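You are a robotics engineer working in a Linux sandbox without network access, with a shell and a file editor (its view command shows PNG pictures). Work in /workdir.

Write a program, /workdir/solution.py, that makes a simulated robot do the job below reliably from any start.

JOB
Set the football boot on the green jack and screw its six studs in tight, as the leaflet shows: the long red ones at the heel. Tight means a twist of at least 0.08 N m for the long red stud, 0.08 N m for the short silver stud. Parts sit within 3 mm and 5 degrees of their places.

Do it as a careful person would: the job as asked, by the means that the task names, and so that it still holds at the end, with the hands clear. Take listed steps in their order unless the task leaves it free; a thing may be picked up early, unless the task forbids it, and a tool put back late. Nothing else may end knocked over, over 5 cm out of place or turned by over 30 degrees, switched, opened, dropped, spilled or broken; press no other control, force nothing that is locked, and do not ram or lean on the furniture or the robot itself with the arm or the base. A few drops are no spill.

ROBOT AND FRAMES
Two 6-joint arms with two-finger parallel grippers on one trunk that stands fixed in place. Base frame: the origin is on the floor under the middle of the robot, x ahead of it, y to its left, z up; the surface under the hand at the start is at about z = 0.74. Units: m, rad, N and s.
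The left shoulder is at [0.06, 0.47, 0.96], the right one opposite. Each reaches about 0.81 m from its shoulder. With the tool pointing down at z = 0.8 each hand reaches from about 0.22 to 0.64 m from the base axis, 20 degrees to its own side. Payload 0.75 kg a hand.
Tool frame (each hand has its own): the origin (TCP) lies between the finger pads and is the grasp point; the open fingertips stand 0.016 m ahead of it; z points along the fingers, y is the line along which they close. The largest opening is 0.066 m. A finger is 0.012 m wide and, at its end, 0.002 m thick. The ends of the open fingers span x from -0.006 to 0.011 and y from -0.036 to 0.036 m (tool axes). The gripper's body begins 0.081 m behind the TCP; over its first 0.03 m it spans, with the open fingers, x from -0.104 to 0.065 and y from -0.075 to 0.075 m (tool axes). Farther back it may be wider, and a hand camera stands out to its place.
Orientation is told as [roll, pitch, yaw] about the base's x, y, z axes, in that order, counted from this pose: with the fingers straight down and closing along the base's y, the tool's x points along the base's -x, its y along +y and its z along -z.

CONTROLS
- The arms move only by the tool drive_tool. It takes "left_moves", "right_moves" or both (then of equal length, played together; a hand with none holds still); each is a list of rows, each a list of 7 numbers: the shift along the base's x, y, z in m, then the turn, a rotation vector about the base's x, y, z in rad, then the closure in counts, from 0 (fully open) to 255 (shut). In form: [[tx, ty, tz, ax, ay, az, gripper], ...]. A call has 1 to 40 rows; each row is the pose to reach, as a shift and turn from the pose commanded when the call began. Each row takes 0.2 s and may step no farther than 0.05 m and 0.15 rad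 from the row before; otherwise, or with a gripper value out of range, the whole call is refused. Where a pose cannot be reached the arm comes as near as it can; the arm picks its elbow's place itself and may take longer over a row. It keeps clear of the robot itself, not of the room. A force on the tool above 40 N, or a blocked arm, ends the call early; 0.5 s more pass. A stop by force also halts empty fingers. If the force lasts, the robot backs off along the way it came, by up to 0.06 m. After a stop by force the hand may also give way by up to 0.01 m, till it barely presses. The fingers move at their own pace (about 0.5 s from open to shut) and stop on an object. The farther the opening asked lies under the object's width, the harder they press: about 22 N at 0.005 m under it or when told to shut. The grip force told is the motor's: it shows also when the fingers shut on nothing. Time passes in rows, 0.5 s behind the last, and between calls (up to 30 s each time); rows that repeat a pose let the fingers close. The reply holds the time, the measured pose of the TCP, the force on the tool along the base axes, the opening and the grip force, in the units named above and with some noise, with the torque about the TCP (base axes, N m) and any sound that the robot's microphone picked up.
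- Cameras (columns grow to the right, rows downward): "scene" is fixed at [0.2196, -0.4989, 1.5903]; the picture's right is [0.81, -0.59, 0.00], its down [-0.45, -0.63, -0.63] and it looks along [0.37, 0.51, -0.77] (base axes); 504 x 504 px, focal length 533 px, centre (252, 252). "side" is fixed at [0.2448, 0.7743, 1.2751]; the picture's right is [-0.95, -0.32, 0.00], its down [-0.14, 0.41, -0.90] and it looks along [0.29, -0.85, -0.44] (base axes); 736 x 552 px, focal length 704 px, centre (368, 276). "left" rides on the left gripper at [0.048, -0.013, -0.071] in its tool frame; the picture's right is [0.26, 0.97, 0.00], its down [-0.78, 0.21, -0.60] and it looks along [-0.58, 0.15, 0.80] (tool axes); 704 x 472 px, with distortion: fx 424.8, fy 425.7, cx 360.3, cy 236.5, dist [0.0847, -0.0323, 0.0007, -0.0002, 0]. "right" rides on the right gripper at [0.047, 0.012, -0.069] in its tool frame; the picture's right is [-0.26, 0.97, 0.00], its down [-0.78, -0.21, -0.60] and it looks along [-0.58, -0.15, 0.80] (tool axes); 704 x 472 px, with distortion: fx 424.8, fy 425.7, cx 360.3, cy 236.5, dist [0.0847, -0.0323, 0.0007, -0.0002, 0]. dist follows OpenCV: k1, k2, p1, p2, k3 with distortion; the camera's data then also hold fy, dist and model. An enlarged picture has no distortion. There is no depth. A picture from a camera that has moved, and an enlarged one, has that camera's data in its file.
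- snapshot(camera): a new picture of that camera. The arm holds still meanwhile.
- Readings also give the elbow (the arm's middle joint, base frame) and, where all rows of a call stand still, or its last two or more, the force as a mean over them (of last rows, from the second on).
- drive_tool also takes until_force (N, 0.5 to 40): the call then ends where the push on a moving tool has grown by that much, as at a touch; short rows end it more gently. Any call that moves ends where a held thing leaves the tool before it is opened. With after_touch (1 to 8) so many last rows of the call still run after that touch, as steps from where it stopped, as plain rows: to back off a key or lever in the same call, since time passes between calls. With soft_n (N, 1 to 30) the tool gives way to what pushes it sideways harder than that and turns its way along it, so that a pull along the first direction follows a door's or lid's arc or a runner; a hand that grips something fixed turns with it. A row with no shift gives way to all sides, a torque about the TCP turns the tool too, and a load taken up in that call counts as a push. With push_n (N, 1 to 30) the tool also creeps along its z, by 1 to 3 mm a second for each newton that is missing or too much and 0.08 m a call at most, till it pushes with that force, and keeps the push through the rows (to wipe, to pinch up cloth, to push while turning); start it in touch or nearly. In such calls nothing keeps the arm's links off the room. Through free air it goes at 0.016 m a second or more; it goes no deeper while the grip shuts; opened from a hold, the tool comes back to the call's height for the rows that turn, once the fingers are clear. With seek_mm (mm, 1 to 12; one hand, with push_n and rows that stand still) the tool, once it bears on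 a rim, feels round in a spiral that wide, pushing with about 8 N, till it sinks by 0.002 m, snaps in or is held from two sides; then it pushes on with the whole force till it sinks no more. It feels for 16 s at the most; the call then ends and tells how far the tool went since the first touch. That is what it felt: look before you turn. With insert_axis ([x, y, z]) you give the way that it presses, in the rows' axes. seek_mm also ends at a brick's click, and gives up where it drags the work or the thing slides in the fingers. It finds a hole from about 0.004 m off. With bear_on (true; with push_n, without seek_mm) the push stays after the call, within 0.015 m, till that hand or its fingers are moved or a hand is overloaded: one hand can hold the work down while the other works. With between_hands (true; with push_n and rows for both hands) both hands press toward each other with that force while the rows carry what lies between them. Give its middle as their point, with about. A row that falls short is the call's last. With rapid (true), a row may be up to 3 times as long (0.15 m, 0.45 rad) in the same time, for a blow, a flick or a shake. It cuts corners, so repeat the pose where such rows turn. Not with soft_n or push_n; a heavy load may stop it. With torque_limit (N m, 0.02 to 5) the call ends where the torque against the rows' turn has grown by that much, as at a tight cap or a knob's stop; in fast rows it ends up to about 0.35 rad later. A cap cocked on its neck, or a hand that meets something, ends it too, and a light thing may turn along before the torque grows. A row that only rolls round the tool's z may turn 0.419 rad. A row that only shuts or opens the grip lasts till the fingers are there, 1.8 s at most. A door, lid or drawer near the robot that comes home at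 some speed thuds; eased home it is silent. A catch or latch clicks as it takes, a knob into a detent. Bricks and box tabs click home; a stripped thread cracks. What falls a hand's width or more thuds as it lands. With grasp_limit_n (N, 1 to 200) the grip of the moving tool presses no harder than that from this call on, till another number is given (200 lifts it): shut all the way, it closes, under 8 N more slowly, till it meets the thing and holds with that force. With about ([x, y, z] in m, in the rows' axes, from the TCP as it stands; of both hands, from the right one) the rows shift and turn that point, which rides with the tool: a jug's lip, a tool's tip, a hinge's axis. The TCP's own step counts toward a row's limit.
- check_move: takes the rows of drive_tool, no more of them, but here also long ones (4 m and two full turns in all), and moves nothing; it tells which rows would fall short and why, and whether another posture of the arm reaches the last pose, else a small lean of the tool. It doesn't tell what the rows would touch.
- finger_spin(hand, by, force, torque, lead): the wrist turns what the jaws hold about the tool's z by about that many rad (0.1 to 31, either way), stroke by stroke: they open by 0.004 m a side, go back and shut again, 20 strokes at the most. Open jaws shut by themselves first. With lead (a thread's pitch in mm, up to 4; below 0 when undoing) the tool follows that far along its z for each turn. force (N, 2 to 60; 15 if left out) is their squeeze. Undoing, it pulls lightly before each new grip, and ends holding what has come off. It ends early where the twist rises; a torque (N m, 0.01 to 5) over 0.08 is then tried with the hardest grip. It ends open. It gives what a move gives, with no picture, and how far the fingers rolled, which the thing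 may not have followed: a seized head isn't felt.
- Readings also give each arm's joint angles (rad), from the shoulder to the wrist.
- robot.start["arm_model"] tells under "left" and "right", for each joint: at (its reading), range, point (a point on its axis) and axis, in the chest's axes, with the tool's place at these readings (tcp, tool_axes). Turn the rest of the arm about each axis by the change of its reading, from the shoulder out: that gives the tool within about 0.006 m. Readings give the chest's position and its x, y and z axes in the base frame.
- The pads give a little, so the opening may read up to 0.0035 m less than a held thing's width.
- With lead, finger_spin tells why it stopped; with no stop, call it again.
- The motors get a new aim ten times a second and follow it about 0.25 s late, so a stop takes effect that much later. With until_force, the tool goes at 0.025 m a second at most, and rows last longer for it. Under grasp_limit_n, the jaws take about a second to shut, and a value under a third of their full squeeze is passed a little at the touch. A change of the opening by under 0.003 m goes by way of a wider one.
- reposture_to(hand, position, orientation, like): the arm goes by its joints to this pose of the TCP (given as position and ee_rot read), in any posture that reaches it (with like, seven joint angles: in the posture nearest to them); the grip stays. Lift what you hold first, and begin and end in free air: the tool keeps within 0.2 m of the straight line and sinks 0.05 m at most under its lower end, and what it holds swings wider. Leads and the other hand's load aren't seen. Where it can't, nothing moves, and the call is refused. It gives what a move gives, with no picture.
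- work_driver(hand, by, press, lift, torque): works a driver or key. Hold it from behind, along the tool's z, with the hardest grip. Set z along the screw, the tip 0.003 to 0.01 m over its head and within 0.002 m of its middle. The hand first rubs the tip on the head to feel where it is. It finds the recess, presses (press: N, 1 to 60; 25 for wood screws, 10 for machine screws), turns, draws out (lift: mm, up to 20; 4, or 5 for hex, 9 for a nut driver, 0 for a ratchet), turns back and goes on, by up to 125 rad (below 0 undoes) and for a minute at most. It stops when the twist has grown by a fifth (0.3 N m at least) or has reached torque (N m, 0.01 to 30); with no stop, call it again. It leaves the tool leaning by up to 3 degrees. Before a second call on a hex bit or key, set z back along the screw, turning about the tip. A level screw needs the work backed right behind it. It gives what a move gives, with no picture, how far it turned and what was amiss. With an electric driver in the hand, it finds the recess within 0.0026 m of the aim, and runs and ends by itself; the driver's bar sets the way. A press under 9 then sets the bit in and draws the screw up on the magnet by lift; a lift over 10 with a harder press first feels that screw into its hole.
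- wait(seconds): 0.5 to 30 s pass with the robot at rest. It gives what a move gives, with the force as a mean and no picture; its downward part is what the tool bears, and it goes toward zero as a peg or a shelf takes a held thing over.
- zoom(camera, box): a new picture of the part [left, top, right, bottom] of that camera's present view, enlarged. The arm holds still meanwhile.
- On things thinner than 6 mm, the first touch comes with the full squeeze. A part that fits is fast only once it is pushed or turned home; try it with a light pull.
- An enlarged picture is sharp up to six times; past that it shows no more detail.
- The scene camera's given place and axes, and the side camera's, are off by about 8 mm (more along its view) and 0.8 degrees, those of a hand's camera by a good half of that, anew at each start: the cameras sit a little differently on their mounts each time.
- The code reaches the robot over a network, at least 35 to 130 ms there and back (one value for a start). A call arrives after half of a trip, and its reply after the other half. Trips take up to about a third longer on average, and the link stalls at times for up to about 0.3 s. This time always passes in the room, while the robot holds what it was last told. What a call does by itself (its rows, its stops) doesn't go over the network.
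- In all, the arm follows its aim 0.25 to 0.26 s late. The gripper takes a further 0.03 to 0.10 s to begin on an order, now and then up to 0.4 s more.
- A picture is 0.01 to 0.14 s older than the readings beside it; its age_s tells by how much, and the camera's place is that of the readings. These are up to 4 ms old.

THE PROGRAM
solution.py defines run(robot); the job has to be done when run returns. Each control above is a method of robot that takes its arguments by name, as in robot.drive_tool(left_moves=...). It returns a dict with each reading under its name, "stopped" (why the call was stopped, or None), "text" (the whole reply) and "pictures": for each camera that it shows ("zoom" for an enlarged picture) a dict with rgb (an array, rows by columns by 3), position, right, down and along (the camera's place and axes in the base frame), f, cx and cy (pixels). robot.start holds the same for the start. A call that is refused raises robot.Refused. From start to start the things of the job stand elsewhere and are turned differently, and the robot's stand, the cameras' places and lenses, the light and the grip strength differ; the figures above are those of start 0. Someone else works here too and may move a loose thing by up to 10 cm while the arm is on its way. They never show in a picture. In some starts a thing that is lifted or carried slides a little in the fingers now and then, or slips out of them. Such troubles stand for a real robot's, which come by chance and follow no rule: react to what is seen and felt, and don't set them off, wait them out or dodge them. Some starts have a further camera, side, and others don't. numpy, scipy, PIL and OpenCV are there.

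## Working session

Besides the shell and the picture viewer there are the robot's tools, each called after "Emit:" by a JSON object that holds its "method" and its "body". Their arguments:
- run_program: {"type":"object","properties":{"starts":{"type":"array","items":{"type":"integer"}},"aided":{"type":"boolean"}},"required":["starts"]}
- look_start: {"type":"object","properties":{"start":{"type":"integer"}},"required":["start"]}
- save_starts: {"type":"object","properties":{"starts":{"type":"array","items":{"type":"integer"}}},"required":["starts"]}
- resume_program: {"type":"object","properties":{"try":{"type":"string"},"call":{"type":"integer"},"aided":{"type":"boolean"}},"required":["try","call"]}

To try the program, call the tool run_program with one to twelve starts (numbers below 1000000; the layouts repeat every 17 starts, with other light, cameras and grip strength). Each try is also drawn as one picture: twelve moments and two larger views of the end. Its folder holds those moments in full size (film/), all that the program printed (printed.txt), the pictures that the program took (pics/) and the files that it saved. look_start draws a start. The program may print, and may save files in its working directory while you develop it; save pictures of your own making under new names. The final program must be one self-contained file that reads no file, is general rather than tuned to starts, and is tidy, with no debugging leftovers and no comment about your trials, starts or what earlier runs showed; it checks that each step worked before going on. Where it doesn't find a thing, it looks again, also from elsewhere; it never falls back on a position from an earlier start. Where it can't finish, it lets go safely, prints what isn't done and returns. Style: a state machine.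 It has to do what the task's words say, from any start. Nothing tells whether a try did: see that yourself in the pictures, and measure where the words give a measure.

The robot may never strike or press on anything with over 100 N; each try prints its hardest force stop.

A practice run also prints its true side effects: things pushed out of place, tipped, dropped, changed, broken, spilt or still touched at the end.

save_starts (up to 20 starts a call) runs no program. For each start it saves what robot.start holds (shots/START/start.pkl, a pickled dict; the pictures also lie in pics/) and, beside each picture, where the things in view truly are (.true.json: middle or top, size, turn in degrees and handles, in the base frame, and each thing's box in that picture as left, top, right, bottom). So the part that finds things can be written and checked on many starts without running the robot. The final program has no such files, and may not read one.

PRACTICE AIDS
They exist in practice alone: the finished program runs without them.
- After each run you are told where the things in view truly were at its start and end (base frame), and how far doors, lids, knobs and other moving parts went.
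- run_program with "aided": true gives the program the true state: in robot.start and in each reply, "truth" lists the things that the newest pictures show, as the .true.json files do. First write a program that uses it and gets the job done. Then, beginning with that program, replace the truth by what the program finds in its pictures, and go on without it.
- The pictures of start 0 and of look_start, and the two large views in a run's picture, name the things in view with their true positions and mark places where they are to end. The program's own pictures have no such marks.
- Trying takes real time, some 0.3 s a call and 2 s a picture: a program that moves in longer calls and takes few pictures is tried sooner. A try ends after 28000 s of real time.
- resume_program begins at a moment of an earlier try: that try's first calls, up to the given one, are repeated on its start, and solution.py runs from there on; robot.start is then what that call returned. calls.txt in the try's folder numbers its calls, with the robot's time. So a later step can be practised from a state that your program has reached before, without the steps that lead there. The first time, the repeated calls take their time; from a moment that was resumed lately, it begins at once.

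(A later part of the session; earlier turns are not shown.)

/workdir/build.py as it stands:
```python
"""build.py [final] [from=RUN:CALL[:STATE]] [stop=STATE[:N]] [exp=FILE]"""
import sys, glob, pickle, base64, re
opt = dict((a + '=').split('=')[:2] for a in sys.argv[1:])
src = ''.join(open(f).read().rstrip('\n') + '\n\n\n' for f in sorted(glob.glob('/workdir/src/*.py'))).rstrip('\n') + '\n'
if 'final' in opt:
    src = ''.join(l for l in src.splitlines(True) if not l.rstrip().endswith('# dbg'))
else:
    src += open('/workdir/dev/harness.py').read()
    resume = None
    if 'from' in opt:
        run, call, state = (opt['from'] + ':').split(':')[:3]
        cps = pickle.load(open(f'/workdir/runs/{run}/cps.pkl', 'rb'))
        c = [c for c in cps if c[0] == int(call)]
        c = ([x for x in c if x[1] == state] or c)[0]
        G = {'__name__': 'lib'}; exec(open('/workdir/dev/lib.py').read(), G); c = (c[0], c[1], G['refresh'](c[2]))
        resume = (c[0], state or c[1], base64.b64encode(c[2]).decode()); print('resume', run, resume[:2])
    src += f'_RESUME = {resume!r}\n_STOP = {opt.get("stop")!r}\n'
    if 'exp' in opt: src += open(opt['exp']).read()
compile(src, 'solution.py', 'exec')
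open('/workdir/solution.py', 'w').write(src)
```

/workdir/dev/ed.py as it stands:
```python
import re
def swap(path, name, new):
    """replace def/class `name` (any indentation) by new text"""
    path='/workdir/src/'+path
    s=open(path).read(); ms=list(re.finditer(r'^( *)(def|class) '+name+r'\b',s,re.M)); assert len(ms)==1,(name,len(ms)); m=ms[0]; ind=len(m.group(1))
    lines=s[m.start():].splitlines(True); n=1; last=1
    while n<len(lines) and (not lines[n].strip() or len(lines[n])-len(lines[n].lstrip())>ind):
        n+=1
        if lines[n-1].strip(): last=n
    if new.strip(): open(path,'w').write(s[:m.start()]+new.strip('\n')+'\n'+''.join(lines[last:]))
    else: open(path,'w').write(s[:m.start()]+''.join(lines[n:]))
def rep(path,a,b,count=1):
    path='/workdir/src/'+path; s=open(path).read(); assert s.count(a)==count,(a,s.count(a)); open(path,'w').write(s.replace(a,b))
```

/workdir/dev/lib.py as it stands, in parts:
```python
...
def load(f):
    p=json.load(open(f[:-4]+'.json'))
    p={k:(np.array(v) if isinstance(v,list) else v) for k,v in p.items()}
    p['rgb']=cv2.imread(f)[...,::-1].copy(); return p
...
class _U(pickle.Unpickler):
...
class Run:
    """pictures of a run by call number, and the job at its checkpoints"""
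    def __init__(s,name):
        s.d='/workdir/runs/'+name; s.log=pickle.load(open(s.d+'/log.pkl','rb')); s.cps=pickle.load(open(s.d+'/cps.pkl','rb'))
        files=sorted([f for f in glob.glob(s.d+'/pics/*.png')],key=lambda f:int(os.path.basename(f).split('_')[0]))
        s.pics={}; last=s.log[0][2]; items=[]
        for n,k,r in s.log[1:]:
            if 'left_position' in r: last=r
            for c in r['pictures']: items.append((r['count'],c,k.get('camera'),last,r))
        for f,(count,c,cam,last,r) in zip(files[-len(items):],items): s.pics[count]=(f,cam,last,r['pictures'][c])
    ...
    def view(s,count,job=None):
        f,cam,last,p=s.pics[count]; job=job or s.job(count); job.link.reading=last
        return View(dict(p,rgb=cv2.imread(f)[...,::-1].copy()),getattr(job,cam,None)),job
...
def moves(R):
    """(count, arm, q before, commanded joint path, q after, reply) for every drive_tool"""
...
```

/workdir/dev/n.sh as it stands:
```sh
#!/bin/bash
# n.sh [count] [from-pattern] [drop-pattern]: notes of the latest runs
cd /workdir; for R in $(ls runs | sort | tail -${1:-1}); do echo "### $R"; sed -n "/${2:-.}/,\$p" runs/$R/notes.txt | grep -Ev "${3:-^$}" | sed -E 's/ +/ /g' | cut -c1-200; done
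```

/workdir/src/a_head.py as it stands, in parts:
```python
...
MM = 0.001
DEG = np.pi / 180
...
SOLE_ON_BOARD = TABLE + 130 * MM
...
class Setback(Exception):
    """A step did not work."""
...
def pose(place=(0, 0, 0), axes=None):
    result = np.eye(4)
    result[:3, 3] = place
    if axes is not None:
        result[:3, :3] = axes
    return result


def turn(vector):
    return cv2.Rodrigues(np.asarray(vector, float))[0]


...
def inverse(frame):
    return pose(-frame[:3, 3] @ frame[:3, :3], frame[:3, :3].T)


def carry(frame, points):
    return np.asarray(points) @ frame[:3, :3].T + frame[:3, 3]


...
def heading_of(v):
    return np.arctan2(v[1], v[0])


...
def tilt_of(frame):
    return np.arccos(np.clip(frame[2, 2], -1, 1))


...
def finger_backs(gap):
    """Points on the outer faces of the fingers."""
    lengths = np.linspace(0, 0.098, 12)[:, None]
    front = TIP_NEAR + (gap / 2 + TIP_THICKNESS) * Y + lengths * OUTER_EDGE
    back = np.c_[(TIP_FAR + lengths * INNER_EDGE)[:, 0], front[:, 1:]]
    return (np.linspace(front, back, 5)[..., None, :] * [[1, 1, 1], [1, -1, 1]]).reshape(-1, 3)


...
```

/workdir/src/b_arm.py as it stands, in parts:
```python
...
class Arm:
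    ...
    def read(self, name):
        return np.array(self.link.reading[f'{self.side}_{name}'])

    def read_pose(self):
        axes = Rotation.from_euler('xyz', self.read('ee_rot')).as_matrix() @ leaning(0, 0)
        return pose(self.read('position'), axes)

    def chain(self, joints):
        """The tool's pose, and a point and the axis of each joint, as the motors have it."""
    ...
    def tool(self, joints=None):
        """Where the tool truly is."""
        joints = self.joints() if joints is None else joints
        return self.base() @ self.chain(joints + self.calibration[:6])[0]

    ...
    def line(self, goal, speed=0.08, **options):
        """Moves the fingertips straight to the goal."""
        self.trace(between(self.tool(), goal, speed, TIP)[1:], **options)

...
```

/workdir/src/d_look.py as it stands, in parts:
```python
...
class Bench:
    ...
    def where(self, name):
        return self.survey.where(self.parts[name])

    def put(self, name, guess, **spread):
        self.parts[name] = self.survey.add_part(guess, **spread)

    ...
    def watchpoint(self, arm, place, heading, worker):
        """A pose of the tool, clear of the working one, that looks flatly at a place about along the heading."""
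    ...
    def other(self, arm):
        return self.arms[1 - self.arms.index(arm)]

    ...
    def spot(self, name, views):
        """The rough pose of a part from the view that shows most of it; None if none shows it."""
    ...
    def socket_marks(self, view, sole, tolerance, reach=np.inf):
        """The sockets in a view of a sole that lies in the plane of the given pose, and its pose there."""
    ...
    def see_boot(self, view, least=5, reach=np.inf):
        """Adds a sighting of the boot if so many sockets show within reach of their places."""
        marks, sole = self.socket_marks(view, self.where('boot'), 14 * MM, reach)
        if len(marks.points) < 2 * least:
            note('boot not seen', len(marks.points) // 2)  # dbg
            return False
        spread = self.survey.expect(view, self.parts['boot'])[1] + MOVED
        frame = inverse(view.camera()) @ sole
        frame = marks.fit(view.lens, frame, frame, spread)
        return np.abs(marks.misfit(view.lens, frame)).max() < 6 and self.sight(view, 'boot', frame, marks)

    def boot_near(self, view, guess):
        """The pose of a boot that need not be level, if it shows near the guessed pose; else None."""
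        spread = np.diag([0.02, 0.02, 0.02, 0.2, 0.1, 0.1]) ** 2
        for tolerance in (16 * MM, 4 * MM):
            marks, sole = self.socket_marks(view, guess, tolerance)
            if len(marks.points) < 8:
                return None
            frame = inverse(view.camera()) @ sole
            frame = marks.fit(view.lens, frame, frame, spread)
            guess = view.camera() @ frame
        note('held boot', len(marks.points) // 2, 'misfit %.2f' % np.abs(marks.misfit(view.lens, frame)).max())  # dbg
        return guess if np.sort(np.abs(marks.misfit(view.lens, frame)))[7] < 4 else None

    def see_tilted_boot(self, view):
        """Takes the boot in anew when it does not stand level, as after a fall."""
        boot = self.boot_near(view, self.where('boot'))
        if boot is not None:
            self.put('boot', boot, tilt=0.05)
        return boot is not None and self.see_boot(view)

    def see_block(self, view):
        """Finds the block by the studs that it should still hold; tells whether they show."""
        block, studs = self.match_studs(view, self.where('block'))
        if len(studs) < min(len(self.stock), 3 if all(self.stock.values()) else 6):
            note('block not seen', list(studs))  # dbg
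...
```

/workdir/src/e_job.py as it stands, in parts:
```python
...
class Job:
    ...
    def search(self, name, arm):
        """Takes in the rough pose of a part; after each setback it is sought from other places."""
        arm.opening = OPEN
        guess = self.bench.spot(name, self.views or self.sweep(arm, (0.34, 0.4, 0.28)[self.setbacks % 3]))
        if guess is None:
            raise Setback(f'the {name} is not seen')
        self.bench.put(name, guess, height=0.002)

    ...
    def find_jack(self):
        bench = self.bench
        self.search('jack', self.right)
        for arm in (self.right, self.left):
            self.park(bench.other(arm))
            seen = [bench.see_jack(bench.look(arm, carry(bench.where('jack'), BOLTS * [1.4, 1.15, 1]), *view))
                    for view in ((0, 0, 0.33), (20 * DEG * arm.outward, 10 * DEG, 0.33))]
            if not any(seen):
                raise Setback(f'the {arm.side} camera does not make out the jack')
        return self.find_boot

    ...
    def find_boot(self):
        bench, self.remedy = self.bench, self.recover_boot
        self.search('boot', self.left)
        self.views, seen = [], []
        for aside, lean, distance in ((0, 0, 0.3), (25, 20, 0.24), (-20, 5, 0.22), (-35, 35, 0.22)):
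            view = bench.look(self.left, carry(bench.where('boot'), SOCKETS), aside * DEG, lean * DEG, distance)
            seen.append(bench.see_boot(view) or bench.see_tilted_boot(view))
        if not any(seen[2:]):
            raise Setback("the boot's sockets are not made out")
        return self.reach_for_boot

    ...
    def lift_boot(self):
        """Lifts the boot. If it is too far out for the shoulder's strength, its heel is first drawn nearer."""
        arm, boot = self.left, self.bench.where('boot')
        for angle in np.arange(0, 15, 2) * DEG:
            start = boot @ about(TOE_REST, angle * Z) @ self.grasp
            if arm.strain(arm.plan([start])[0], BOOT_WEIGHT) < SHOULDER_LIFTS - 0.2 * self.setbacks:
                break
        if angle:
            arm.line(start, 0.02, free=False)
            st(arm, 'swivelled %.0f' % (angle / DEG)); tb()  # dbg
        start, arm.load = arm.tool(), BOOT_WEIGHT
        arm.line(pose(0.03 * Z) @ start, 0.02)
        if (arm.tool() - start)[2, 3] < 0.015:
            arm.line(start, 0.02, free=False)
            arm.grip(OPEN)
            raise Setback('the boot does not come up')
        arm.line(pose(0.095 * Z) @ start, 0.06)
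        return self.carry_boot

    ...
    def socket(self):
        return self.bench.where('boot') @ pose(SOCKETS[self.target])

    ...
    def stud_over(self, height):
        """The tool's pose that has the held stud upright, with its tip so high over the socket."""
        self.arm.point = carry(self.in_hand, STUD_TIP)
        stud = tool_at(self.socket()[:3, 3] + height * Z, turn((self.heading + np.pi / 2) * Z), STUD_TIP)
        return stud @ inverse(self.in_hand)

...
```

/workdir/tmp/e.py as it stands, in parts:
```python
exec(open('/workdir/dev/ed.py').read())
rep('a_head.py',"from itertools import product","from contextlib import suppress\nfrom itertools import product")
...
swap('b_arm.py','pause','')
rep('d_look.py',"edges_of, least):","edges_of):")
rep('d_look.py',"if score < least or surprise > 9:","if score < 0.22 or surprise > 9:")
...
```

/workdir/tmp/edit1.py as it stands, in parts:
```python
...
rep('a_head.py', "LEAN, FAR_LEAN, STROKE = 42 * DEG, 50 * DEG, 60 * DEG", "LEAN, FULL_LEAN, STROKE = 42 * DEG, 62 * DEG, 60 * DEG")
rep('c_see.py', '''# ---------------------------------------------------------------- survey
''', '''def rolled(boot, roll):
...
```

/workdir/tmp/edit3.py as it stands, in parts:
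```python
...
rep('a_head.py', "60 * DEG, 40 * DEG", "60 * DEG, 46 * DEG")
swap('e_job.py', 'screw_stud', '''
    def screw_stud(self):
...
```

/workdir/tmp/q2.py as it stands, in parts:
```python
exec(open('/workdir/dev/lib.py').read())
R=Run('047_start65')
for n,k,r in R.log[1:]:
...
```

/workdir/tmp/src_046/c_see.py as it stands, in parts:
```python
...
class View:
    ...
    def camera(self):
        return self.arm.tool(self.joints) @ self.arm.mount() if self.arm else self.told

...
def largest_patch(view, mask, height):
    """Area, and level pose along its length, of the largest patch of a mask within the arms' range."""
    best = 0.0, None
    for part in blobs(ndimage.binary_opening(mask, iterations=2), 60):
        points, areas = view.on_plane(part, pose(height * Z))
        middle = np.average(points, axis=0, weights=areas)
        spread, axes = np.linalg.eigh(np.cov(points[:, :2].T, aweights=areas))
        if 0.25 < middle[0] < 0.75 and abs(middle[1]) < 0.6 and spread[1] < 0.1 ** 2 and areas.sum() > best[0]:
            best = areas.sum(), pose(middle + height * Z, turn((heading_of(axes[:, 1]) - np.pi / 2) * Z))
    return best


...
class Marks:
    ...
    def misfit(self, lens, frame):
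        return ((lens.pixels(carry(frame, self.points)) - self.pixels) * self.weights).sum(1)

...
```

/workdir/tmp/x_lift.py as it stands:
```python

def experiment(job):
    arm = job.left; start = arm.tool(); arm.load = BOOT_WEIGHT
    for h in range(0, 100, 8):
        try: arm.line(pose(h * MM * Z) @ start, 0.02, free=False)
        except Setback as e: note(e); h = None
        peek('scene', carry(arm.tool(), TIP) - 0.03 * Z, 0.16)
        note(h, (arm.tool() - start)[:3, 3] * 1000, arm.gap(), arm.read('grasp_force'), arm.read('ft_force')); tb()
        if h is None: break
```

Emit:
{"method": "resume_program", "body": {"try": "048_start16", "call": 68, "aided": true}}

```text
start 16: the program ran to its end; ended at 123 s after 4 calls; force stops 0; side effects: none; picture: runs/049_start16/film.png
truly, at the start (base frame, m): football boot middle [0.499, 0.256, 0.816], turned 146.0 degrees; long red stud middle [0.576, -0.362, 0.767], turned -64.0 degrees; long red stud middle [0.577, -0.251, 0.767], turned -64.0 degrees; short silver stud middle [0.532, -0.272, 0.764], turned -64.0 degrees; short silver stud middle [0.554, -0.317, 0.764], turned -64.0 degrees; short silver stud middle [0.599, -0.296, 0.764], turned -64.0 degrees; short silver stud middle [0.621, -0.341, 0.764], turned -64.0 degrees; stud block middle [0.577, -0.306, 0.75], turned -64.0 degrees; carrying board middle [0.499, 0.256, 0.787], turned 146.0 degrees
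truly, at the end (base frame, m): football boot middle [0.498, 0.232, 0.82], turned 113.0 degrees; long red stud middle [0.576, -0.362, 0.767], turned -64.0 degrees; long red stud middle [0.577, -0.251, 0.767], turned -64.0 degrees; short silver stud middle [0.532, -0.272, 0.764], turned -64.0 degrees; short silver stud middle [0.554, -0.317, 0.764], turned -64.0 degrees; short silver stud middle [0.599, -0.296, 0.764], turned -64.0 degrees; short silver stud middle [0.621, -0.341, 0.764], turned -64.0 degrees; carrying board middle [0.5, 0.245, 0.787], turned 147.0 degrees; leaflet middle [0.81, 0.028, 0.873], turned -78.0 degrees; stud block middle [0.577, -0.306, 0.75], turned -64.0 degrees; eyelet carton middle [0.92, 0.38, 0.762], turned -89.0 degrees
```

```bash
cd /workdir && dev/n.sh 1; python build.py from=047_start20013:43 exp=tmp/x_lift.py
```

```text
### 049_start16
68 119s ===== run
70 120s 0 [ 0.1 -0.19 0.21] 0.0615 25.1 [ 4.9 -0.7 -3.7]
70 120s [(' boot', 0.493, 0.241, 0.824, 144.0, 6), ('board', 0.499, 0.25, 0.787, 146.0, 0)]
71 123s STOPPED stopped in row 5 (left hand): the held thing left the tool; the commanded pose is now the measured one
71 123s stopped in row 5 (left hand): the held thing left the tool
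72 123s None [ 6.63 -1.15 26.27] 0 19.3 [ 5. -0.7 0.3]
72 123s [(' boot', 0.498, 0.232, 0.82, 113.0, 32), ('board', 0.5, 0.245, 0.787, 147.0, 0)]
resume 047_start20013 (43, 'lift_boot')
```

Emit:
{"method": "resume_program", "body": {"try": "047_start20013", "call": 43, "aided": true}}

```text
start 20013: the program ran to its end; ended at 83 s after 16 calls; force stops 0; side effects: none; picture: runs/050_start20013/film.png
truly, at the start (base frame, m): football boot middle [0.538, 0.283, 0.816], turned -146.0 degrees; long red stud middle [0.427, -0.353, 0.767], turned -116.0 degrees; long red stud middle [0.516, -0.285, 0.767], turned -116.0 degrees; short silver stud middle [0.471, -0.263, 0.764], turned -116.0 degrees; short silver stud middle [0.449, -0.308, 0.764], turned -116.0 degrees; short silver stud middle [0.494, -0.33, 0.764], turned -116.0 degrees; short silver stud middle [0.472, -0.375, 0.764], turned -116.0 degrees; stud block middle [0.472, -0.319, 0.75], turned -116.0 degrees; carrying board middle [0.538, 0.283, 0.787], turned -146.0 degrees
truly, at the end (base frame, m): football boot middle [0.557, 0.272, 0.818], turned -154.0 degrees; long red stud middle [0.427, -0.353, 0.767], turned -116.0 degrees; long red stud middle [0.516, -0.285, 0.767], turned -116.0 degrees; short silver stud middle [0.471, -0.263, 0.764], turned -116.0 degrees; short silver stud middle [0.449, -0.308, 0.764], turned -116.0 degrees; short silver stud middle [0.494, -0.33, 0.764], turned -116.0 degrees; short silver stud middle [0.472, -0.375, 0.764], turned -116.0 degrees; carrying board middle [0.546, 0.279, 0.787], turned -147.0 degrees; stud block middle [0.472, -0.319, 0.75], turned -116.0 degrees; leaflet middle [0.807, 0.092, 0.873], turned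 -77.0 degrees; eyelet carton middle [0.92, 0.38, 0.762], turned -89.0 degrees
```

```bash
cd /workdir && dev/n.sh 1
```

```text
### 050_start20013
43 70s ===== run
45 71s 0 [ 0.38 -0.21 1.28] 0.0616 28.2 [ 0.7 -0.1 -5.6]
45 71s [(' boot', 0.542, 0.284, 0.816, -145.0, 2), ('board', 0.541, 0.284, 0.787, -146.0, 0)]
47 73s 8 [ 1.11 -0.58 7.86] 0.0611 26.8 [ 2.1 -1. -10.3]
47 73s [(' boot', 0.543, 0.284, 0.822, -144.0, 2), ('board', 0.541, 0.284, 0.787, -146.0, 0)]
49 75s 16 [ 1.84 -0.36 17.43] 0.0611 27.1 [ 3.4 -0.8 -9.7]
49 75s [(' boot', 0.544, 0.283, 0.832, -144.0, 3), ('board', 0.542, 0.284, 0.787, -146.0, 0)]
51 76s 24 [ 2.66 0.05 26.3 ] 0.0611 27.3 [ 4.1 -1.4 -10.6]
51 76s [(' boot', 0.545, 0.284, 0.841, -144.0, 3), ('board', 0.542, 0.284, 0.787, -146.0, 0)]
53 78s 32 [ 1.59 0.45 32.61] 0.0611 26.5 [ 2.9 -0.4 -10.2]
53 78s [(' boot', 0.544, 0.284, 0.847, -144.0, 3), ('board', 0.542, 0.284, 0.787, -146.0, 0)]
55 80s 40 [ 1.91 0.14 41.29] 0.0611 26.6 [ 2.6 -1.2 -10.8]
55 80s [(' boot', 0.544, 0.284, 0.855, -144.0, 3), ('board', 0.542, 0.284, 0.787, -146.0, 0)]
57 81s 48 [ 1.4 0.02 49.95] 0.0611 27.2 [ 3.8 -1. -9.7]
57 81s [(' boot', 0.544, 0.284, 0.864, -144.0, 3), ('board', 0.542, 0.284, 0.787, -146.0, 0)]
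58 83s STOPPED stopped in row 5 (left hand): the held thing left the tool; the commanded pose is now the measured one
58 83s stopped in row 5 (left hand): the held thing left the tool
59 83s None [ 4.61 -1.02 69.41] 0 23.5 [ 1.4 0.1 -0.5]
59 83s [(' boot', 0.557, 0.272, 0.818, -154.0, 1), ('board', 0.546, 0.279, 0.787, -147.0, 0)]
```

```bash
cd /workdir; cat > tmp/q.py <<'EOF'
exec(open('/workdir/dev/lib.py').read())
def note(*a): pass
def tilted(bench,view):
    eye=view.camera()[:3,3]; guess=bench.where('boot'); res=[]
    for drop,(pitch,roll) in product((0,0.06),product((0,-35,35),repeat=2)):
        place=guess[:3,3]+(guess[:3,3]-eye)*drop/(eye[2]-guess[2,3])
        g=pose(place,guess[:3,:3]@turn(np.array([pitch,roll,0])*DEG))
        b=bench.boot_near(view,g)
        if b is not None:
            m,_=bench.socket_marks(view,b,2*MM); res.append((len(m.points)//2,round(np.abs(m.misfit(view.lens,inverse(view.camera())@b)).max(),1) if len(m.points) else 0,(b[:3,3]*1000).round().tolist(),b[:3,2].round(2).tolist(),round(heading_of(b[:3,1])/DEG)))
    return res
for d in ('10','12','16'):
    R=Run('048_start'+d); c0=[c[0] for c in R.cps if c[1]=='find_boot']
    for k in (2,3,4):
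        job=R.job(c0[k]); views=[R.view(c0[k]+i,job)[0] for i in (2,4,6)]
        job.bench.put('boot',job.bench.spot('boot',views)); print(d,job.bench.where('boot')[:3,3])
        for i in (8,10,12,14):
            t=time.time(); r=tilted(job.bench,R.view(c0[k]+i,job)[0]); r.sort(key=lambda x:(-x[0],x[1])); print('  ',len(r),[x[0] for x in r],r[:1],'%.1fs'%(time.time()-t))
EOF
python tmp/q.py | sed 's/np.float64//g'
```

```text
10 [0.49 0.25 0.87]
   0 [] [] 1.5s
   1 [6] [(6, (0.6), [484.0, 286.0, 843.0], [-0.93, 0.33, 0.13], -104)] 1.0s
   0 [] [] 1.1s
   1 [5] [(5, (0.9), [485.0, 286.0, 843.0], [-0.93, 0.33, 0.13], -104)] 1.5s
10 [0.49 0.25 0.87]
   0 [] [] 1.2s
   1 [6] [(6, (0.5), [484.0, 286.0, 843.0], [-0.93, 0.33, 0.13], -104)] 1.0s
   0 [] [] 0.9s
   1 [4] [(4, (0.4), [484.0, 287.0, 843.0], [-0.94, 0.33, 0.13], -104)] 1.9s
10 [0.49 0.26 0.87]
   0 [] [] 1.4s
   0 [] [] 0.7s
   1 [6] [(6, (0.6), [484.0, 286.0, 843.0], [-0.93, 0.33, 0.13], -104)] 1.5s
   0 [] [] 1.5s
12 [0.44 0.11 0.87]
   0 [] [] 1.9s
   0 [] [] 1.4s
   0 [] [] 2.7s
   0 [] [] 1.6s
12 [0.43 0.11 0.87]
   0 [] [] 1.3s
   0 [] [] 2.0s
   0 [] [] 1.9s
   0 [] [] 1.9s
12 [0.61 0.03 0.87]
   0 [] [] 2.3s
   0 [] [] 1.1s
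   0 [] [] 1.2s
   0 [] [] 0.7s
16 [0.46 0.24 0.87]
   0 [] [] 2.0s
   0 [] [] 1.9s
   0 [] [] 1.6s
   0 [] [] 1.0s
16 [0.48 0.24 0.87]
   0 [] [] 1.9s
   0 [] [] 2.0s
   0 [] [] 1.8s
   0 [] [] 1.0s
16 [0.49 0.24 0.87]
   0 [] [] 2.4s
   2 [6, 4] [(6, (1.3), [521.0, 237.0, 793.0], [-0.83, -0.52, 0.21], 121)] 3.1s
   0 [] [] 2.4s
   0 [] [] 1.3s
```

```bash
cd /workdir; cat > tmp/ed1.py <<'EOF'
exec(open('/workdir/dev/ed.py').read())
swap('d_look.py','see_tilted_boot','''
    def see_tilted_boot(self, view):
        """Takes the boot in anew when it does not stand level, as after a fall."""
        guess = self.where('boot')
        for roll in (0, -35 * DEG, 35 * DEG):
            boot = self.boot_near(view, guess @ pose(axes=turn(roll * Y)), 5)
            if boot is not None:
                self.put('boot', boot, tilt=0.05)
                return self.see_boot(view)
        return False
''')
rep('d_look.py',"def boot_near(self, view, guess):","def boot_near(self, view, guess, least=4):")
rep('d_look.py',"            if len(marks.points) < 8:\n","            if len(marks.points) < 2 * least:\n")
rep('d_look.py',"np.sort(np.abs(marks.misfit(view.lens, frame)))[7] < 4","np.sort(np.abs(marks.misfit(view.lens, frame)))[2 * least - 1] < 4")
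rep('c_see.py',"0.25 < middle[0] < 0.75","0.25 < middle[0] < 0.72")
rep('e_job.py',"""        if not any(seen[2:]):
            raise Setback("the boot's sockets are not made out")
""","""        if not (seen[-1] or sum(seen) > 1):
            raise Setback("the boot's sockets are not made out")
        if tilt_of(bench.where('boot')) > 50 * DEG:
            self.remedy = self.give_up
            raise Setback('the boot lies on its side')
""")
EOF
python tmp/ed1.py; cat > tmp/x_p.py <<'EOF'

def patch(job):
    job.left.commanded = job.left.read_pose(); job.left.adrift = True
EOF
python build.py from=048_start16:68:recover_boot stop=plan_studs exp=tmp/x_p.py; tail -4 runs/049_start16/calls.txt | cut -c1-100
```

```text
resume 048_start16 (68, 'recover_boot')
69 120.3 s drive_tool
70 120.4 s zoom
71 122.8 s drive_tool
72 122.9 s zoom
```

Emit:
{"method": "resume_program", "body": {"try": "049_start16", "call": 71, "aided": true}}

```text
start 16: the program ran to its end; ended at 235 s after 56 calls; force stops 0; side effects: none; picture: runs/051_start16/film.png
truly, at the start (base frame, m): football boot middle [0.499, 0.256, 0.816], turned 146.0 degrees; long red stud middle [0.576, -0.362, 0.767], turned -64.0 degrees; long red stud middle [0.577, -0.251, 0.767], turned -64.0 degrees; short silver stud middle [0.532, -0.272, 0.764], turned -64.0 degrees; short silver stud middle [0.554, -0.317, 0.764], turned -64.0 degrees; short silver stud middle [0.599, -0.296, 0.764], turned -64.0 degrees; short silver stud middle [0.621, -0.341, 0.764], turned -64.0 degrees; stud block middle [0.577, -0.306, 0.75], turned -64.0 degrees; carrying board middle [0.499, 0.256, 0.787], turned 146.0 degrees
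truly, at the end (base frame, m): football boot middle [0.56, -0.019, 0.844], turned 180.0 degrees; long red stud middle [0.576, -0.362, 0.767], turned -64.0 degrees; long red stud middle [0.577, -0.251, 0.767], turned -64.0 degrees; short silver stud middle [0.532, -0.272, 0.764], turned -64.0 degrees; short silver stud middle [0.554, -0.317, 0.764], turned -64.0 degrees; short silver stud middle [0.599, -0.296, 0.764], turned -64.0 degrees; short silver stud middle [0.621, -0.341, 0.764], turned -64.0 degrees; stud block middle [0.577, -0.306, 0.75], turned -64.0 degrees; carrying board middle [0.5, 0.248, 0.787], turned 146.0 degrees; leaflet middle [0.81, 0.028, 0.873], turned -78.0 degrees
```

```bash
cd /workdir && dev/n.sh 1 . "nudge|^.* \[\]|jack (left|right)" | head -70 | cut -c1-150
```

```text
### 051_start16
68 122s ===== recover_boot
74 138s ===== find_boot
80 148s spot boot 1.051 [0.5 0.23 0.87 0. 0. 2.33]
82 152s held boot 6 misfit 0.72
82 152s sight boot left 12 surprise 0.0 misfit 0.34 [-0. 0. -0. 0. -0. 0.]
84 156s sight boot left 12 surprise 1.9 misfit 0.20 [-0.52 0.27 0.19 -1.53 -0.69 0.79]
86 160s sight boot left 12 surprise 1.3 misfit 0.34 [-0.14 0.19 -0.01 0.42 -0.62 -0.55]
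88 163s sight boot left 12 surprise 1.3 misfit 0.30 [-0.15 -0.2 0.08 0.24 0.42 -1.19]
88 163s ===== reach_for_boot
90 168s sight boot left 8 surprise 1.4 misfit 0.32 [ 0.05 0.49 0.09 0.36 0.34 -0.46]
92 169s sight boot left 8 surprise 1.6 misfit 0.49 [ 0.12 0.1 -0.03 0.38 0.35 2.3 ]
96 178s ===== lift_boot
98 183s ===== carry_boot
99 186s ===== watch_boot
102 190s held boot 5 misfit 0.66
102 190s boot in jack [ 10.48 -8.81 216.64 17.07 50.69 29.73] hole-pin [ 7.38 -7. 39.13] tip in boot [ -5.83 -12.44 -23.58]
104 193s held boot 5 misfit 0.35
104 193s boot in jack [ 5.09 -1.14 191.28 18.76 45.04 -1.59] hole-pin [ 0.07 0.9 13.67] tip in boot [ -6.17 -12.52 -23.54]
104 193s ===== align_boot
107 197s held boot 5 misfit 0.27
107 197s boot in jack [ 3.89 -2.29 186.02 37.53 43.4 8.11] hole-pin [-0.21 1.8 6.9 ] tip in boot [ -6.11 -12.61 -23.9 ]
107 197s ===== feel_for_pin
109 203s held boot 6 misfit 1.84
109 203s boot in jack [ 4.69 -3.96 170.65 43.25 50.34 16.08] hole-pin [ 0.45 0.75 -8.9 ] tip in boot [ -5.56 -12.54 -23.03]
109 203s ===== lower_boot
111 208s held boot 6 misfit 1.40
111 208s boot in jack [ 5.25 -0.9 160.94 14.51 67.32 28.01] hole-pin [ 0.23 0.61 -16.28] tip in boot [ -5.82 -12.49 -23.15]
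114 214s ===== check_boot
117 222s sight boot left 12 surprise 0.1 misfit 0.15 [ 0.47 -0.1 0.51 -0.76 1.89 -2.62]
119 224s sight boot left 12 surprise 1.0 misfit 0.20 [ 0. -0.15 0.14 -0.58 0.13 -0.43]
119 224s jack not seen
122 232s sight boot right 12 surprise 2.4 misfit 0.28 [ 0.29 0.58 -0.59 1.4 -1.16 1.19]
124 235s sight boot right 12 surprise 1.4 misfit 0.29 [-0.18 0.02 0.12 1.26 0.04 1.24]
124 235s jack not seen
124 235s seated 4 [ 0.68 0.03 0.38 -1.13 1.54 -1.97] jack [ 555.45 -22.91 739.05 1.22 -0.31 3138.83]
124 235s [(' boot', 0.56, -0.019, 0.844, 180.0, 0), ('board', 0.5, 0.248, 0.787, 146.0, 0)]
124 235s ===== plan_studs
```

```bash
cd /workdir && cat > tmp/ed1.py <<'EOF'
exec(open('/workdir/dev/ed.py').read())
rep('e_job.py',"arm.line(pose(0.095 * Z) @ start, 0.06)","arm.line(pose((SOLE_ON_BOARD + 0.095 - boot[2, 3]) * Z) @ start, 0.06)")
EOF
python tmp/ed1.py; cat > dev/touch.py <<'EOF'
"""touch.py RUNPREFIX: idle-arm motion, sounds, least distance between the arms along the commanded paths"""
exec(open('/workdir/dev/lib.py').read())
import re
from collections import Counter
from scipy.spatial import cKDTree
from multiprocessing import Pool
BOX=np.array([[x,y,z] for x in np.linspace(-0.104,0.065,7) for y in np.linspace(-0.06,0.06,5) for z in (-0.081,-0.111)]+[[0,0,-z] for z in np.linspace(0.12,0.2,4)])
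def cloud(a,q):
    T=a.tool(q); _,p,_=a.chain(q+a.calibration[:6])
    return np.vstack([carry(T,finger_backs(0.04)[::3]),carry(T,BOX),np.linspace(p[2],p[4],12)])
def one(d):
    R=Run(os.path.basename(d)); words=Counter(); idle=[]; last=None
    state=lambda c:[x[1] for x in R.cps if x[0]<c][-1]
    for n,k,r in R.log[1:]:
        for w in re.findall(r'crack|thud|click|sound|heard',r.get('text','')): words[w]+=1
        if 'left_position' in r:
            if last and n=='drive_tool':
                s='right' if 'left_moves' in k else 'left'
                idle.append((round(np.linalg.norm(np.array(r[s+'_position'])-last[s+'_position'])*1000,1),r['count']))
            last=r
    J=R.job(); Q={}; near=[]
    for c,a,q0,qc,q1,r in moves(R):
        o='left' if a.side=='right' else 'right'
        if o in Q and np.abs(q1-q0).max()>0.1 and state(c) not in('screw_stud','tighten_stud'):
            t=cKDTree(cloud(getattr(J,o),Q[o])); near.append((round(min(t.query(cloud(getattr(J,a.side),q))[0].min() for q in qc[1:])*1000),c,state(c)))
        Q[a.side]=q1
    best={}
    for x in sorted(near): best.setdefault(x[2],x[:2])
    return os.path.basename(d)[9:],dict(words),[(float(x),c,state(c)) for x,c in sorted(idle)[-1:]],list(best.items())[:4]
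with Pool(6) as p:
    for r in p.map(one,sorted(glob.glob('/workdir/runs/'+sys.argv[1]+'*'))): print(*r)
EOF
python dev/touch.py 047; python dev/touch.py 048_start16
```

```text
1005 {} [(1.4, 3, 'look_round')] [('carry_stud', (4, 1031)), ('set_stud', (13, 837)), ('lower_boot', (90, 60)), ('watch_boot', (104, 45))]
110 {} [(1.2, 1108, 'come_round_stud')] [('carry_stud', (13, 888)), ('set_stud', (24, 1103)), ('recover_stud', (36, 148)), ('lower_boot', (80, 106))]
123460 {} [(1.9, 614, 'carry_stud')] [('carry_stud', (9, 1055)), ('set_stud', (12, 851)), ('lower_boot', (80, 56)), ('watch_boot', (93, 43))]
20013 {} [(0.7, 3, 'look_round')] [('find_jack', (178, 23)), ('find_boot', (187, 25)), ('look_round', (280, 11)), ('recover_boot', (517, 48))]
315 {} [(1.4, 873, 'find_block')] [('carry_stud', (7, 942)), ('set_stud', (22, 951)), ('lower_boot', (87, 58)), ('watch_boot', (98, 43))]
4331 {} [(1.1, 255, 'inspect_boot')] [('carry_stud', (4, 1018)), ('set_stud', (18, 1027)), ('lower_boot', (75, 64)), ('watch_boot', (91, 48))]
61 {} [(1.2, 326, 'inspect_boot')] [('carry_stud', (14, 1115)), ('set_stud', (16, 947)), ('lower_boot', (78, 128)), ('watch_boot', (100, 106))]
63 {} [(1.2, 1043, 'carry_stud')] [('carry_stud', (13, 1041)), ('set_stud', (24, 871)), ('lower_boot', (72, 61)), ('watch_boot', (86, 45))]
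65 {} [(3.1, 821, 'carry_stud')] [('carry_stud', (2, 883)), ('recover_stud', (13, 872)), ('set_stud', (16, 1101)), ('lower_boot', (78, 58))]
69 {} [(1.0, 628, 'inspect_boot')] [('carry_stud', (16, 1036)), ('set_stud', (26, 1048)), ('lower_boot', (76, 60)), ('watch_boot', (89, 46))]
75 {} [(1.1, 282, 'carry_stud')] [('carry_stud', (3, 1059)), ('set_stud', (18, 1072)), ('lower_boot', (78, 59)), ('watch_boot', (93, 43))]
777766 {} [(1.3, 462, 'start_thread')] [('carry_stud', (9, 865)), ('set_stud', (17, 1083)), ('lower_boot', (91, 61)), ('watch_boot', (103, 48))]
16 {} [(0.9, 21, 'find_jack')] [('find_jack', (196, 23)), ('find_boot', (204, 25)), ('look_round', (283, 11)), ('recover_boot', (506, 72))]
```

```bash
cd /workdir && cat > tmp/q.py <<'EOF'
exec(open('/workdir/dev/lib.py').read())
import re
from collections import Counter
from scipy.spatial import cKDTree
def note(*a): pass
C=Counter()
for d in sorted(glob.glob('/workdir/runs/04[678]_*')):
    for n,k,r in pickle.load(open(d+'/log.pkl','rb'))[1:]:
        for l in r.get('text','').splitlines(): C[re.sub(r'[-\d.\[\], ]+',' ',l)[:60]]+=1
print([k for k,v in C.most_common() if v<3000][:20])
BOX=np.array([[x,y,z] for x in np.linspace(-0.104,0.065,12) for y in (-0.06,0.06) for z in (-0.081,-0.096,-0.111)])
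rows=[]
for d in ['047_start65','047_start63','047_start1005','046_start5','046_start34']:
    R=Run(d)
    for i,c in enumerate(R.cps):
        if c[1]=='set_stud':
            j=_U(io.BytesIO(zlib.decompress(c[2]))).load()[0]; a=j.arm; w=j.bench.other(a); T=j.stud_over(5*MM)
            W=j.bench.watchpoint(w,j.socket()[:3,3],j.heading+85*DEG*a.outward,T)
            out=[]
            for V in (w.tool(),W):
                A=np.vstack([BOX,finger_backs(0.015)]);B=np.vstack([BOX,finger_backs(0.066)])
                dd,ii=cKDTree(carry(T,A)).query(carry(V,B)); out.append((round(dd.min()*1000),(A[ii[dd.argmin()]]*1000).round().tolist(),(B[dd.argmin()]*1000).round().tolist()))
            if out[0][0]<30: print(d[9:],c[0],a.side,j.target,*out)
EOF
python tmp/q.py
```

```text
[' times; it has an f cx and cy of its own', 'taken', 'stopped in row (left hand): the held thing left the tool; th']
65 92 right 2 (25, [-43.0, 60.0, -111.0], [-89.0, -60.0, -81.0]) (37, [-58.0, 60.0, -111.0], [-104.0, -60.0, -81.0])
65 268 right 3 (26, [-58.0, 60.0, -111.0], [-104.0, -60.0, -81.0]) (36, [-58.0, 60.0, -111.0], [-104.0, -60.0, -81.0])
65 441 right 4 (26, [-43.0, 60.0, -111.0], [-89.0, -60.0, -81.0]) (37, [-58.0, 60.0, -111.0], [-104.0, -60.0, -81.0])
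65 632 right 5 (27, [19.0, 60.0, -81.0], [-17.0, -54.0, -28.0]) (37, [-58.0, 60.0, -111.0], [-104.0, -60.0, -81.0])
65 825 right 1 (17, [19.0, 60.0, -81.0], [-20.0, -57.0, -37.0]) (30, [-73.0, 60.0, -111.0], [-104.0, -60.0, -81.0])
65 887 right 1 (20, [-89.0, 60.0, -111.0], [-104.0, -60.0, -81.0]) (31, [-73.0, 60.0, -111.0], [-104.0, -60.0, -81.0])
65 1092 right 1 (19, [-58.0, 60.0, -111.0], [-89.0, -60.0, -81.0]) (29, [-73.0, 60.0, -111.0], [-104.0, -60.0, -81.0])
63 96 right 2 (29, [-58.0, 60.0, -111.0], [-104.0, -60.0, -81.0]) (30, [-58.0, 60.0, -111.0], [-104.0, -60.0, -81.0])
63 279 right 3 (28, [-58.0, 60.0, -111.0], [-104.0, -60.0, -81.0]) (30, [-58.0, 60.0, -111.0], [-104.0, -60.0, -81.0])
63 826 right 1 (27, [-58.0, 60.0, -111.0], [-104.0, -60.0, -81.0]) (39, [-73.0, 60.0, -111.0], [-104.0, -60.0, -81.0])
63 862 left 0 (28, [-58.0, -60.0, -111.0], [-104.0, 60.0, -81.0]) (29, [-58.0, -60.0, -111.0], [-104.0, 60.0, -81.0])
63 1043 right 1 (28, [-58.0, 60.0, -111.0], [-104.0, -60.0, -81.0]) (39, [-58.0, 60.0, -111.0], [-104.0, -60.0, -81.0])
1005 94 right 2 (26, [-58.0, 60.0, -111.0], [-104.0, -60.0, -81.0]) (24, [-58.0, 60.0, -111.0], [-104.0, -60.0, -81.0])
1005 270 right 3 (25, [-58.0, 60.0, -111.0], [-104.0, -60.0, -81.0]) (24, [-58.0, 60.0, -111.0], [-104.0, -60.0, -81.0])
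1005 450 right 4 (25, [-58.0, 60.0, -111.0], [-104.0, -60.0, -81.0]) (25, [-58.0, 60.0, -111.0], [-104.0, -60.0, -81.0])
1005 629 right 5 (24, [-58.0, 60.0, -111.0], [-104.0, -60.0, -81.0]) (25, [-58.0, 60.0, -111.0], [-104.0, -60.0, -81.0])
1005 827 right 1 (18, [4.0, 60.0, -81.0], [-20.0, -57.0, -37.0]) (32, [-73.0, 60.0, -111.0], [-104.0, -60.0, -81.0])
1005 1033 right 1 (20, [-58.0, 60.0, -111.0], [-89.0, -60.0, -81.0]) (32, [-73.0, 60.0, -111.0], [-104.0, -60.0, -81.0])
5 98 right 2 (23, [-104.0, 60.0, -111.0], [-104.0, -60.0, -81.0]) (24, [-104.0, 60.0, -111.0], [-104.0, -60.0, -81.0])
5 310 right 4 (24, [-89.0, 60.0, -111.0], [-104.0, -60.0, -81.0]) (25, [-89.0, 60.0, -111.0], [-104.0, -60.0, -81.0])
5 503 right 5 (24, [19.0, 60.0, -81.0], [-14.0, -50.0, -19.0]) (32, [-58.0, 60.0, -111.0], [-104.0, -60.0, -81.0])
5 808 right 3 (27, [-89.0, 60.0, -111.0], [-104.0, -60.0, -81.0]) (27, [-73.0, 60.0, -111.0], [-104.0, -60.0, -81.0])
34 99 right 2 (25, [-58.0, 60.0, -111.0], [-104.0, -60.0, -81.0]) (35, [-58.0, 60.0, -111.0], [-104.0, -60.0, -81.0])
34 276 right 3 (25, [-43.0, 60.0, -111.0], [-89.0, -60.0, -81.0]) (36, [-58.0, 60.0, -111.0], [-104.0, -60.0, -81.0])
34 451 right 4 (26, [-43.0, 60.0, -111.0], [-89.0, -60.0, -81.0]) (36, [-58.0, 60.0, -111.0], [-104.0, -60.0, -81.0])
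34 630 right 5 (26, [-43.0, 60.0, -111.0], [-89.0, -60.0, -81.0]) (36, [-58.0, 60.0, -111.0], [-104.0, -60.0, -81.0])
34 805 right 1 (23, [4.0, 60.0, -81.0], [-20.0, -57.0, -37.0]) (34, [-58.0, 60.0, -111.0], [-104.0, -60.0, -81.0])
34 835 left 0 (26, [-58.0, -60.0, -111.0], [-89.0, 60.0, -81.0]) (37, [-58.0, -60.0, -111.0], [-104.0, 60.0, -81.0])
34 1014 right 1 (23, [-43.0, 60.0, -111.0], [-89.0, -60.0, -81.0]) (33, [-58.0, 60.0, -111.0], [-104.0, -60.0, -81.0])
```

```bash
cd /workdir && cat > dev/pin.py <<'EOF'
import glob,re,sys,numpy as np
np.set_printoptions(precision=2,suppress=True,linewidth=200)
ok=[];bad=[]
for d in sorted(glob.glob('/workdir/runs/'+sys.argv[1]+'_*')):
    L=open(d+'/notes.txt').read().splitlines(); last=None
    f=lambda l:np.array([float(x) for x in re.search(r'hole-pin \[(.*?)\]',l).group(1).split()]+[float(x) for x in re.search(r'in jack \[(.*?)\]',l).group(1).split()[3:5]])
    for i,l in enumerate(L):
        if 'hole-pin' in l: last=f(l)
        if '= feel_for_pin' in l:
            n=f([x for x in L[i:] if 'hole-pin' in x][0]); (ok if n[2]<-2 else bad).append(np.r_[last,n])
ok=np.array(ok); print(len(ok),len(bad)); print(ok.mean(0),ok.std(0),ok.min(0),ok.max(0),sep='\n'); print(np.array(bad))
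EOF
python dev/pin.py '04[04678]'
```

```text
46 12
[-0.3   1.27  6.06 30.   39.09  0.57  0.52 -8.03 38.45 46.45]
[ 0.47  0.6   1.   25.37 23.16  0.51  0.38  2.39 25.52 23.42]
[ -1.15   0.16   4.26 -23.06   6.97  -0.4   -0.13 -14.84 -11.93  11.45]
[  1.43   2.48   8.    86.47  82.94   1.73   1.58  -4.13 111.25 100.62]
[[ -0.28   1.66   7.47  23.3   42.36  -2.48  -8.03   0.92 -63.88  77.32]
 [ -0.35   1.32   6.52  87.53  41.46  -0.52   0.68  -1.97  85.03  49.03]
 [  0.89   1.82   6.47  67.48  45.73  -0.75  -5.58   0.38  15.12  65.94]
 [ -0.67   2.03   7.57  87.49  25.17  -1.95  -5.69  -0.13  41.49  38.48]
 [ -0.21   0.99   6.1   61.36  11.07  -0.66  -7.12   0.07  -7.96  28.04]
 [ -0.88   1.34   6.72  -4.44  54.26  -0.88  -4.81   0.62 -58.59  73.85]
 [ -0.28   1.45   7.66 -12.56  61.74  -3.85  -0.02   0.74  -3.74  85.47]
 [ -0.66   1.49   6.47  93.43  42.77  -1.23  -3.4   -0.16  60.98  53.29]
 [ -0.3    1.59   7.12  22.8   86.52  -0.66  -6.45   0.57 -34.54 107.2 ]
 [  0.22   1.51   6.8    7.87 100.43  -2.64   0.39   0.58  14.74 123.53]
 [ -0.28   2.55   6.17  67.6   25.39  -1.47   0.78  -1.56  69.48  33.88]
 [ -0.76   2.04   7.3   79.24  61.5    0.09  -5.9   -0.22  29.23  68.52]]
```

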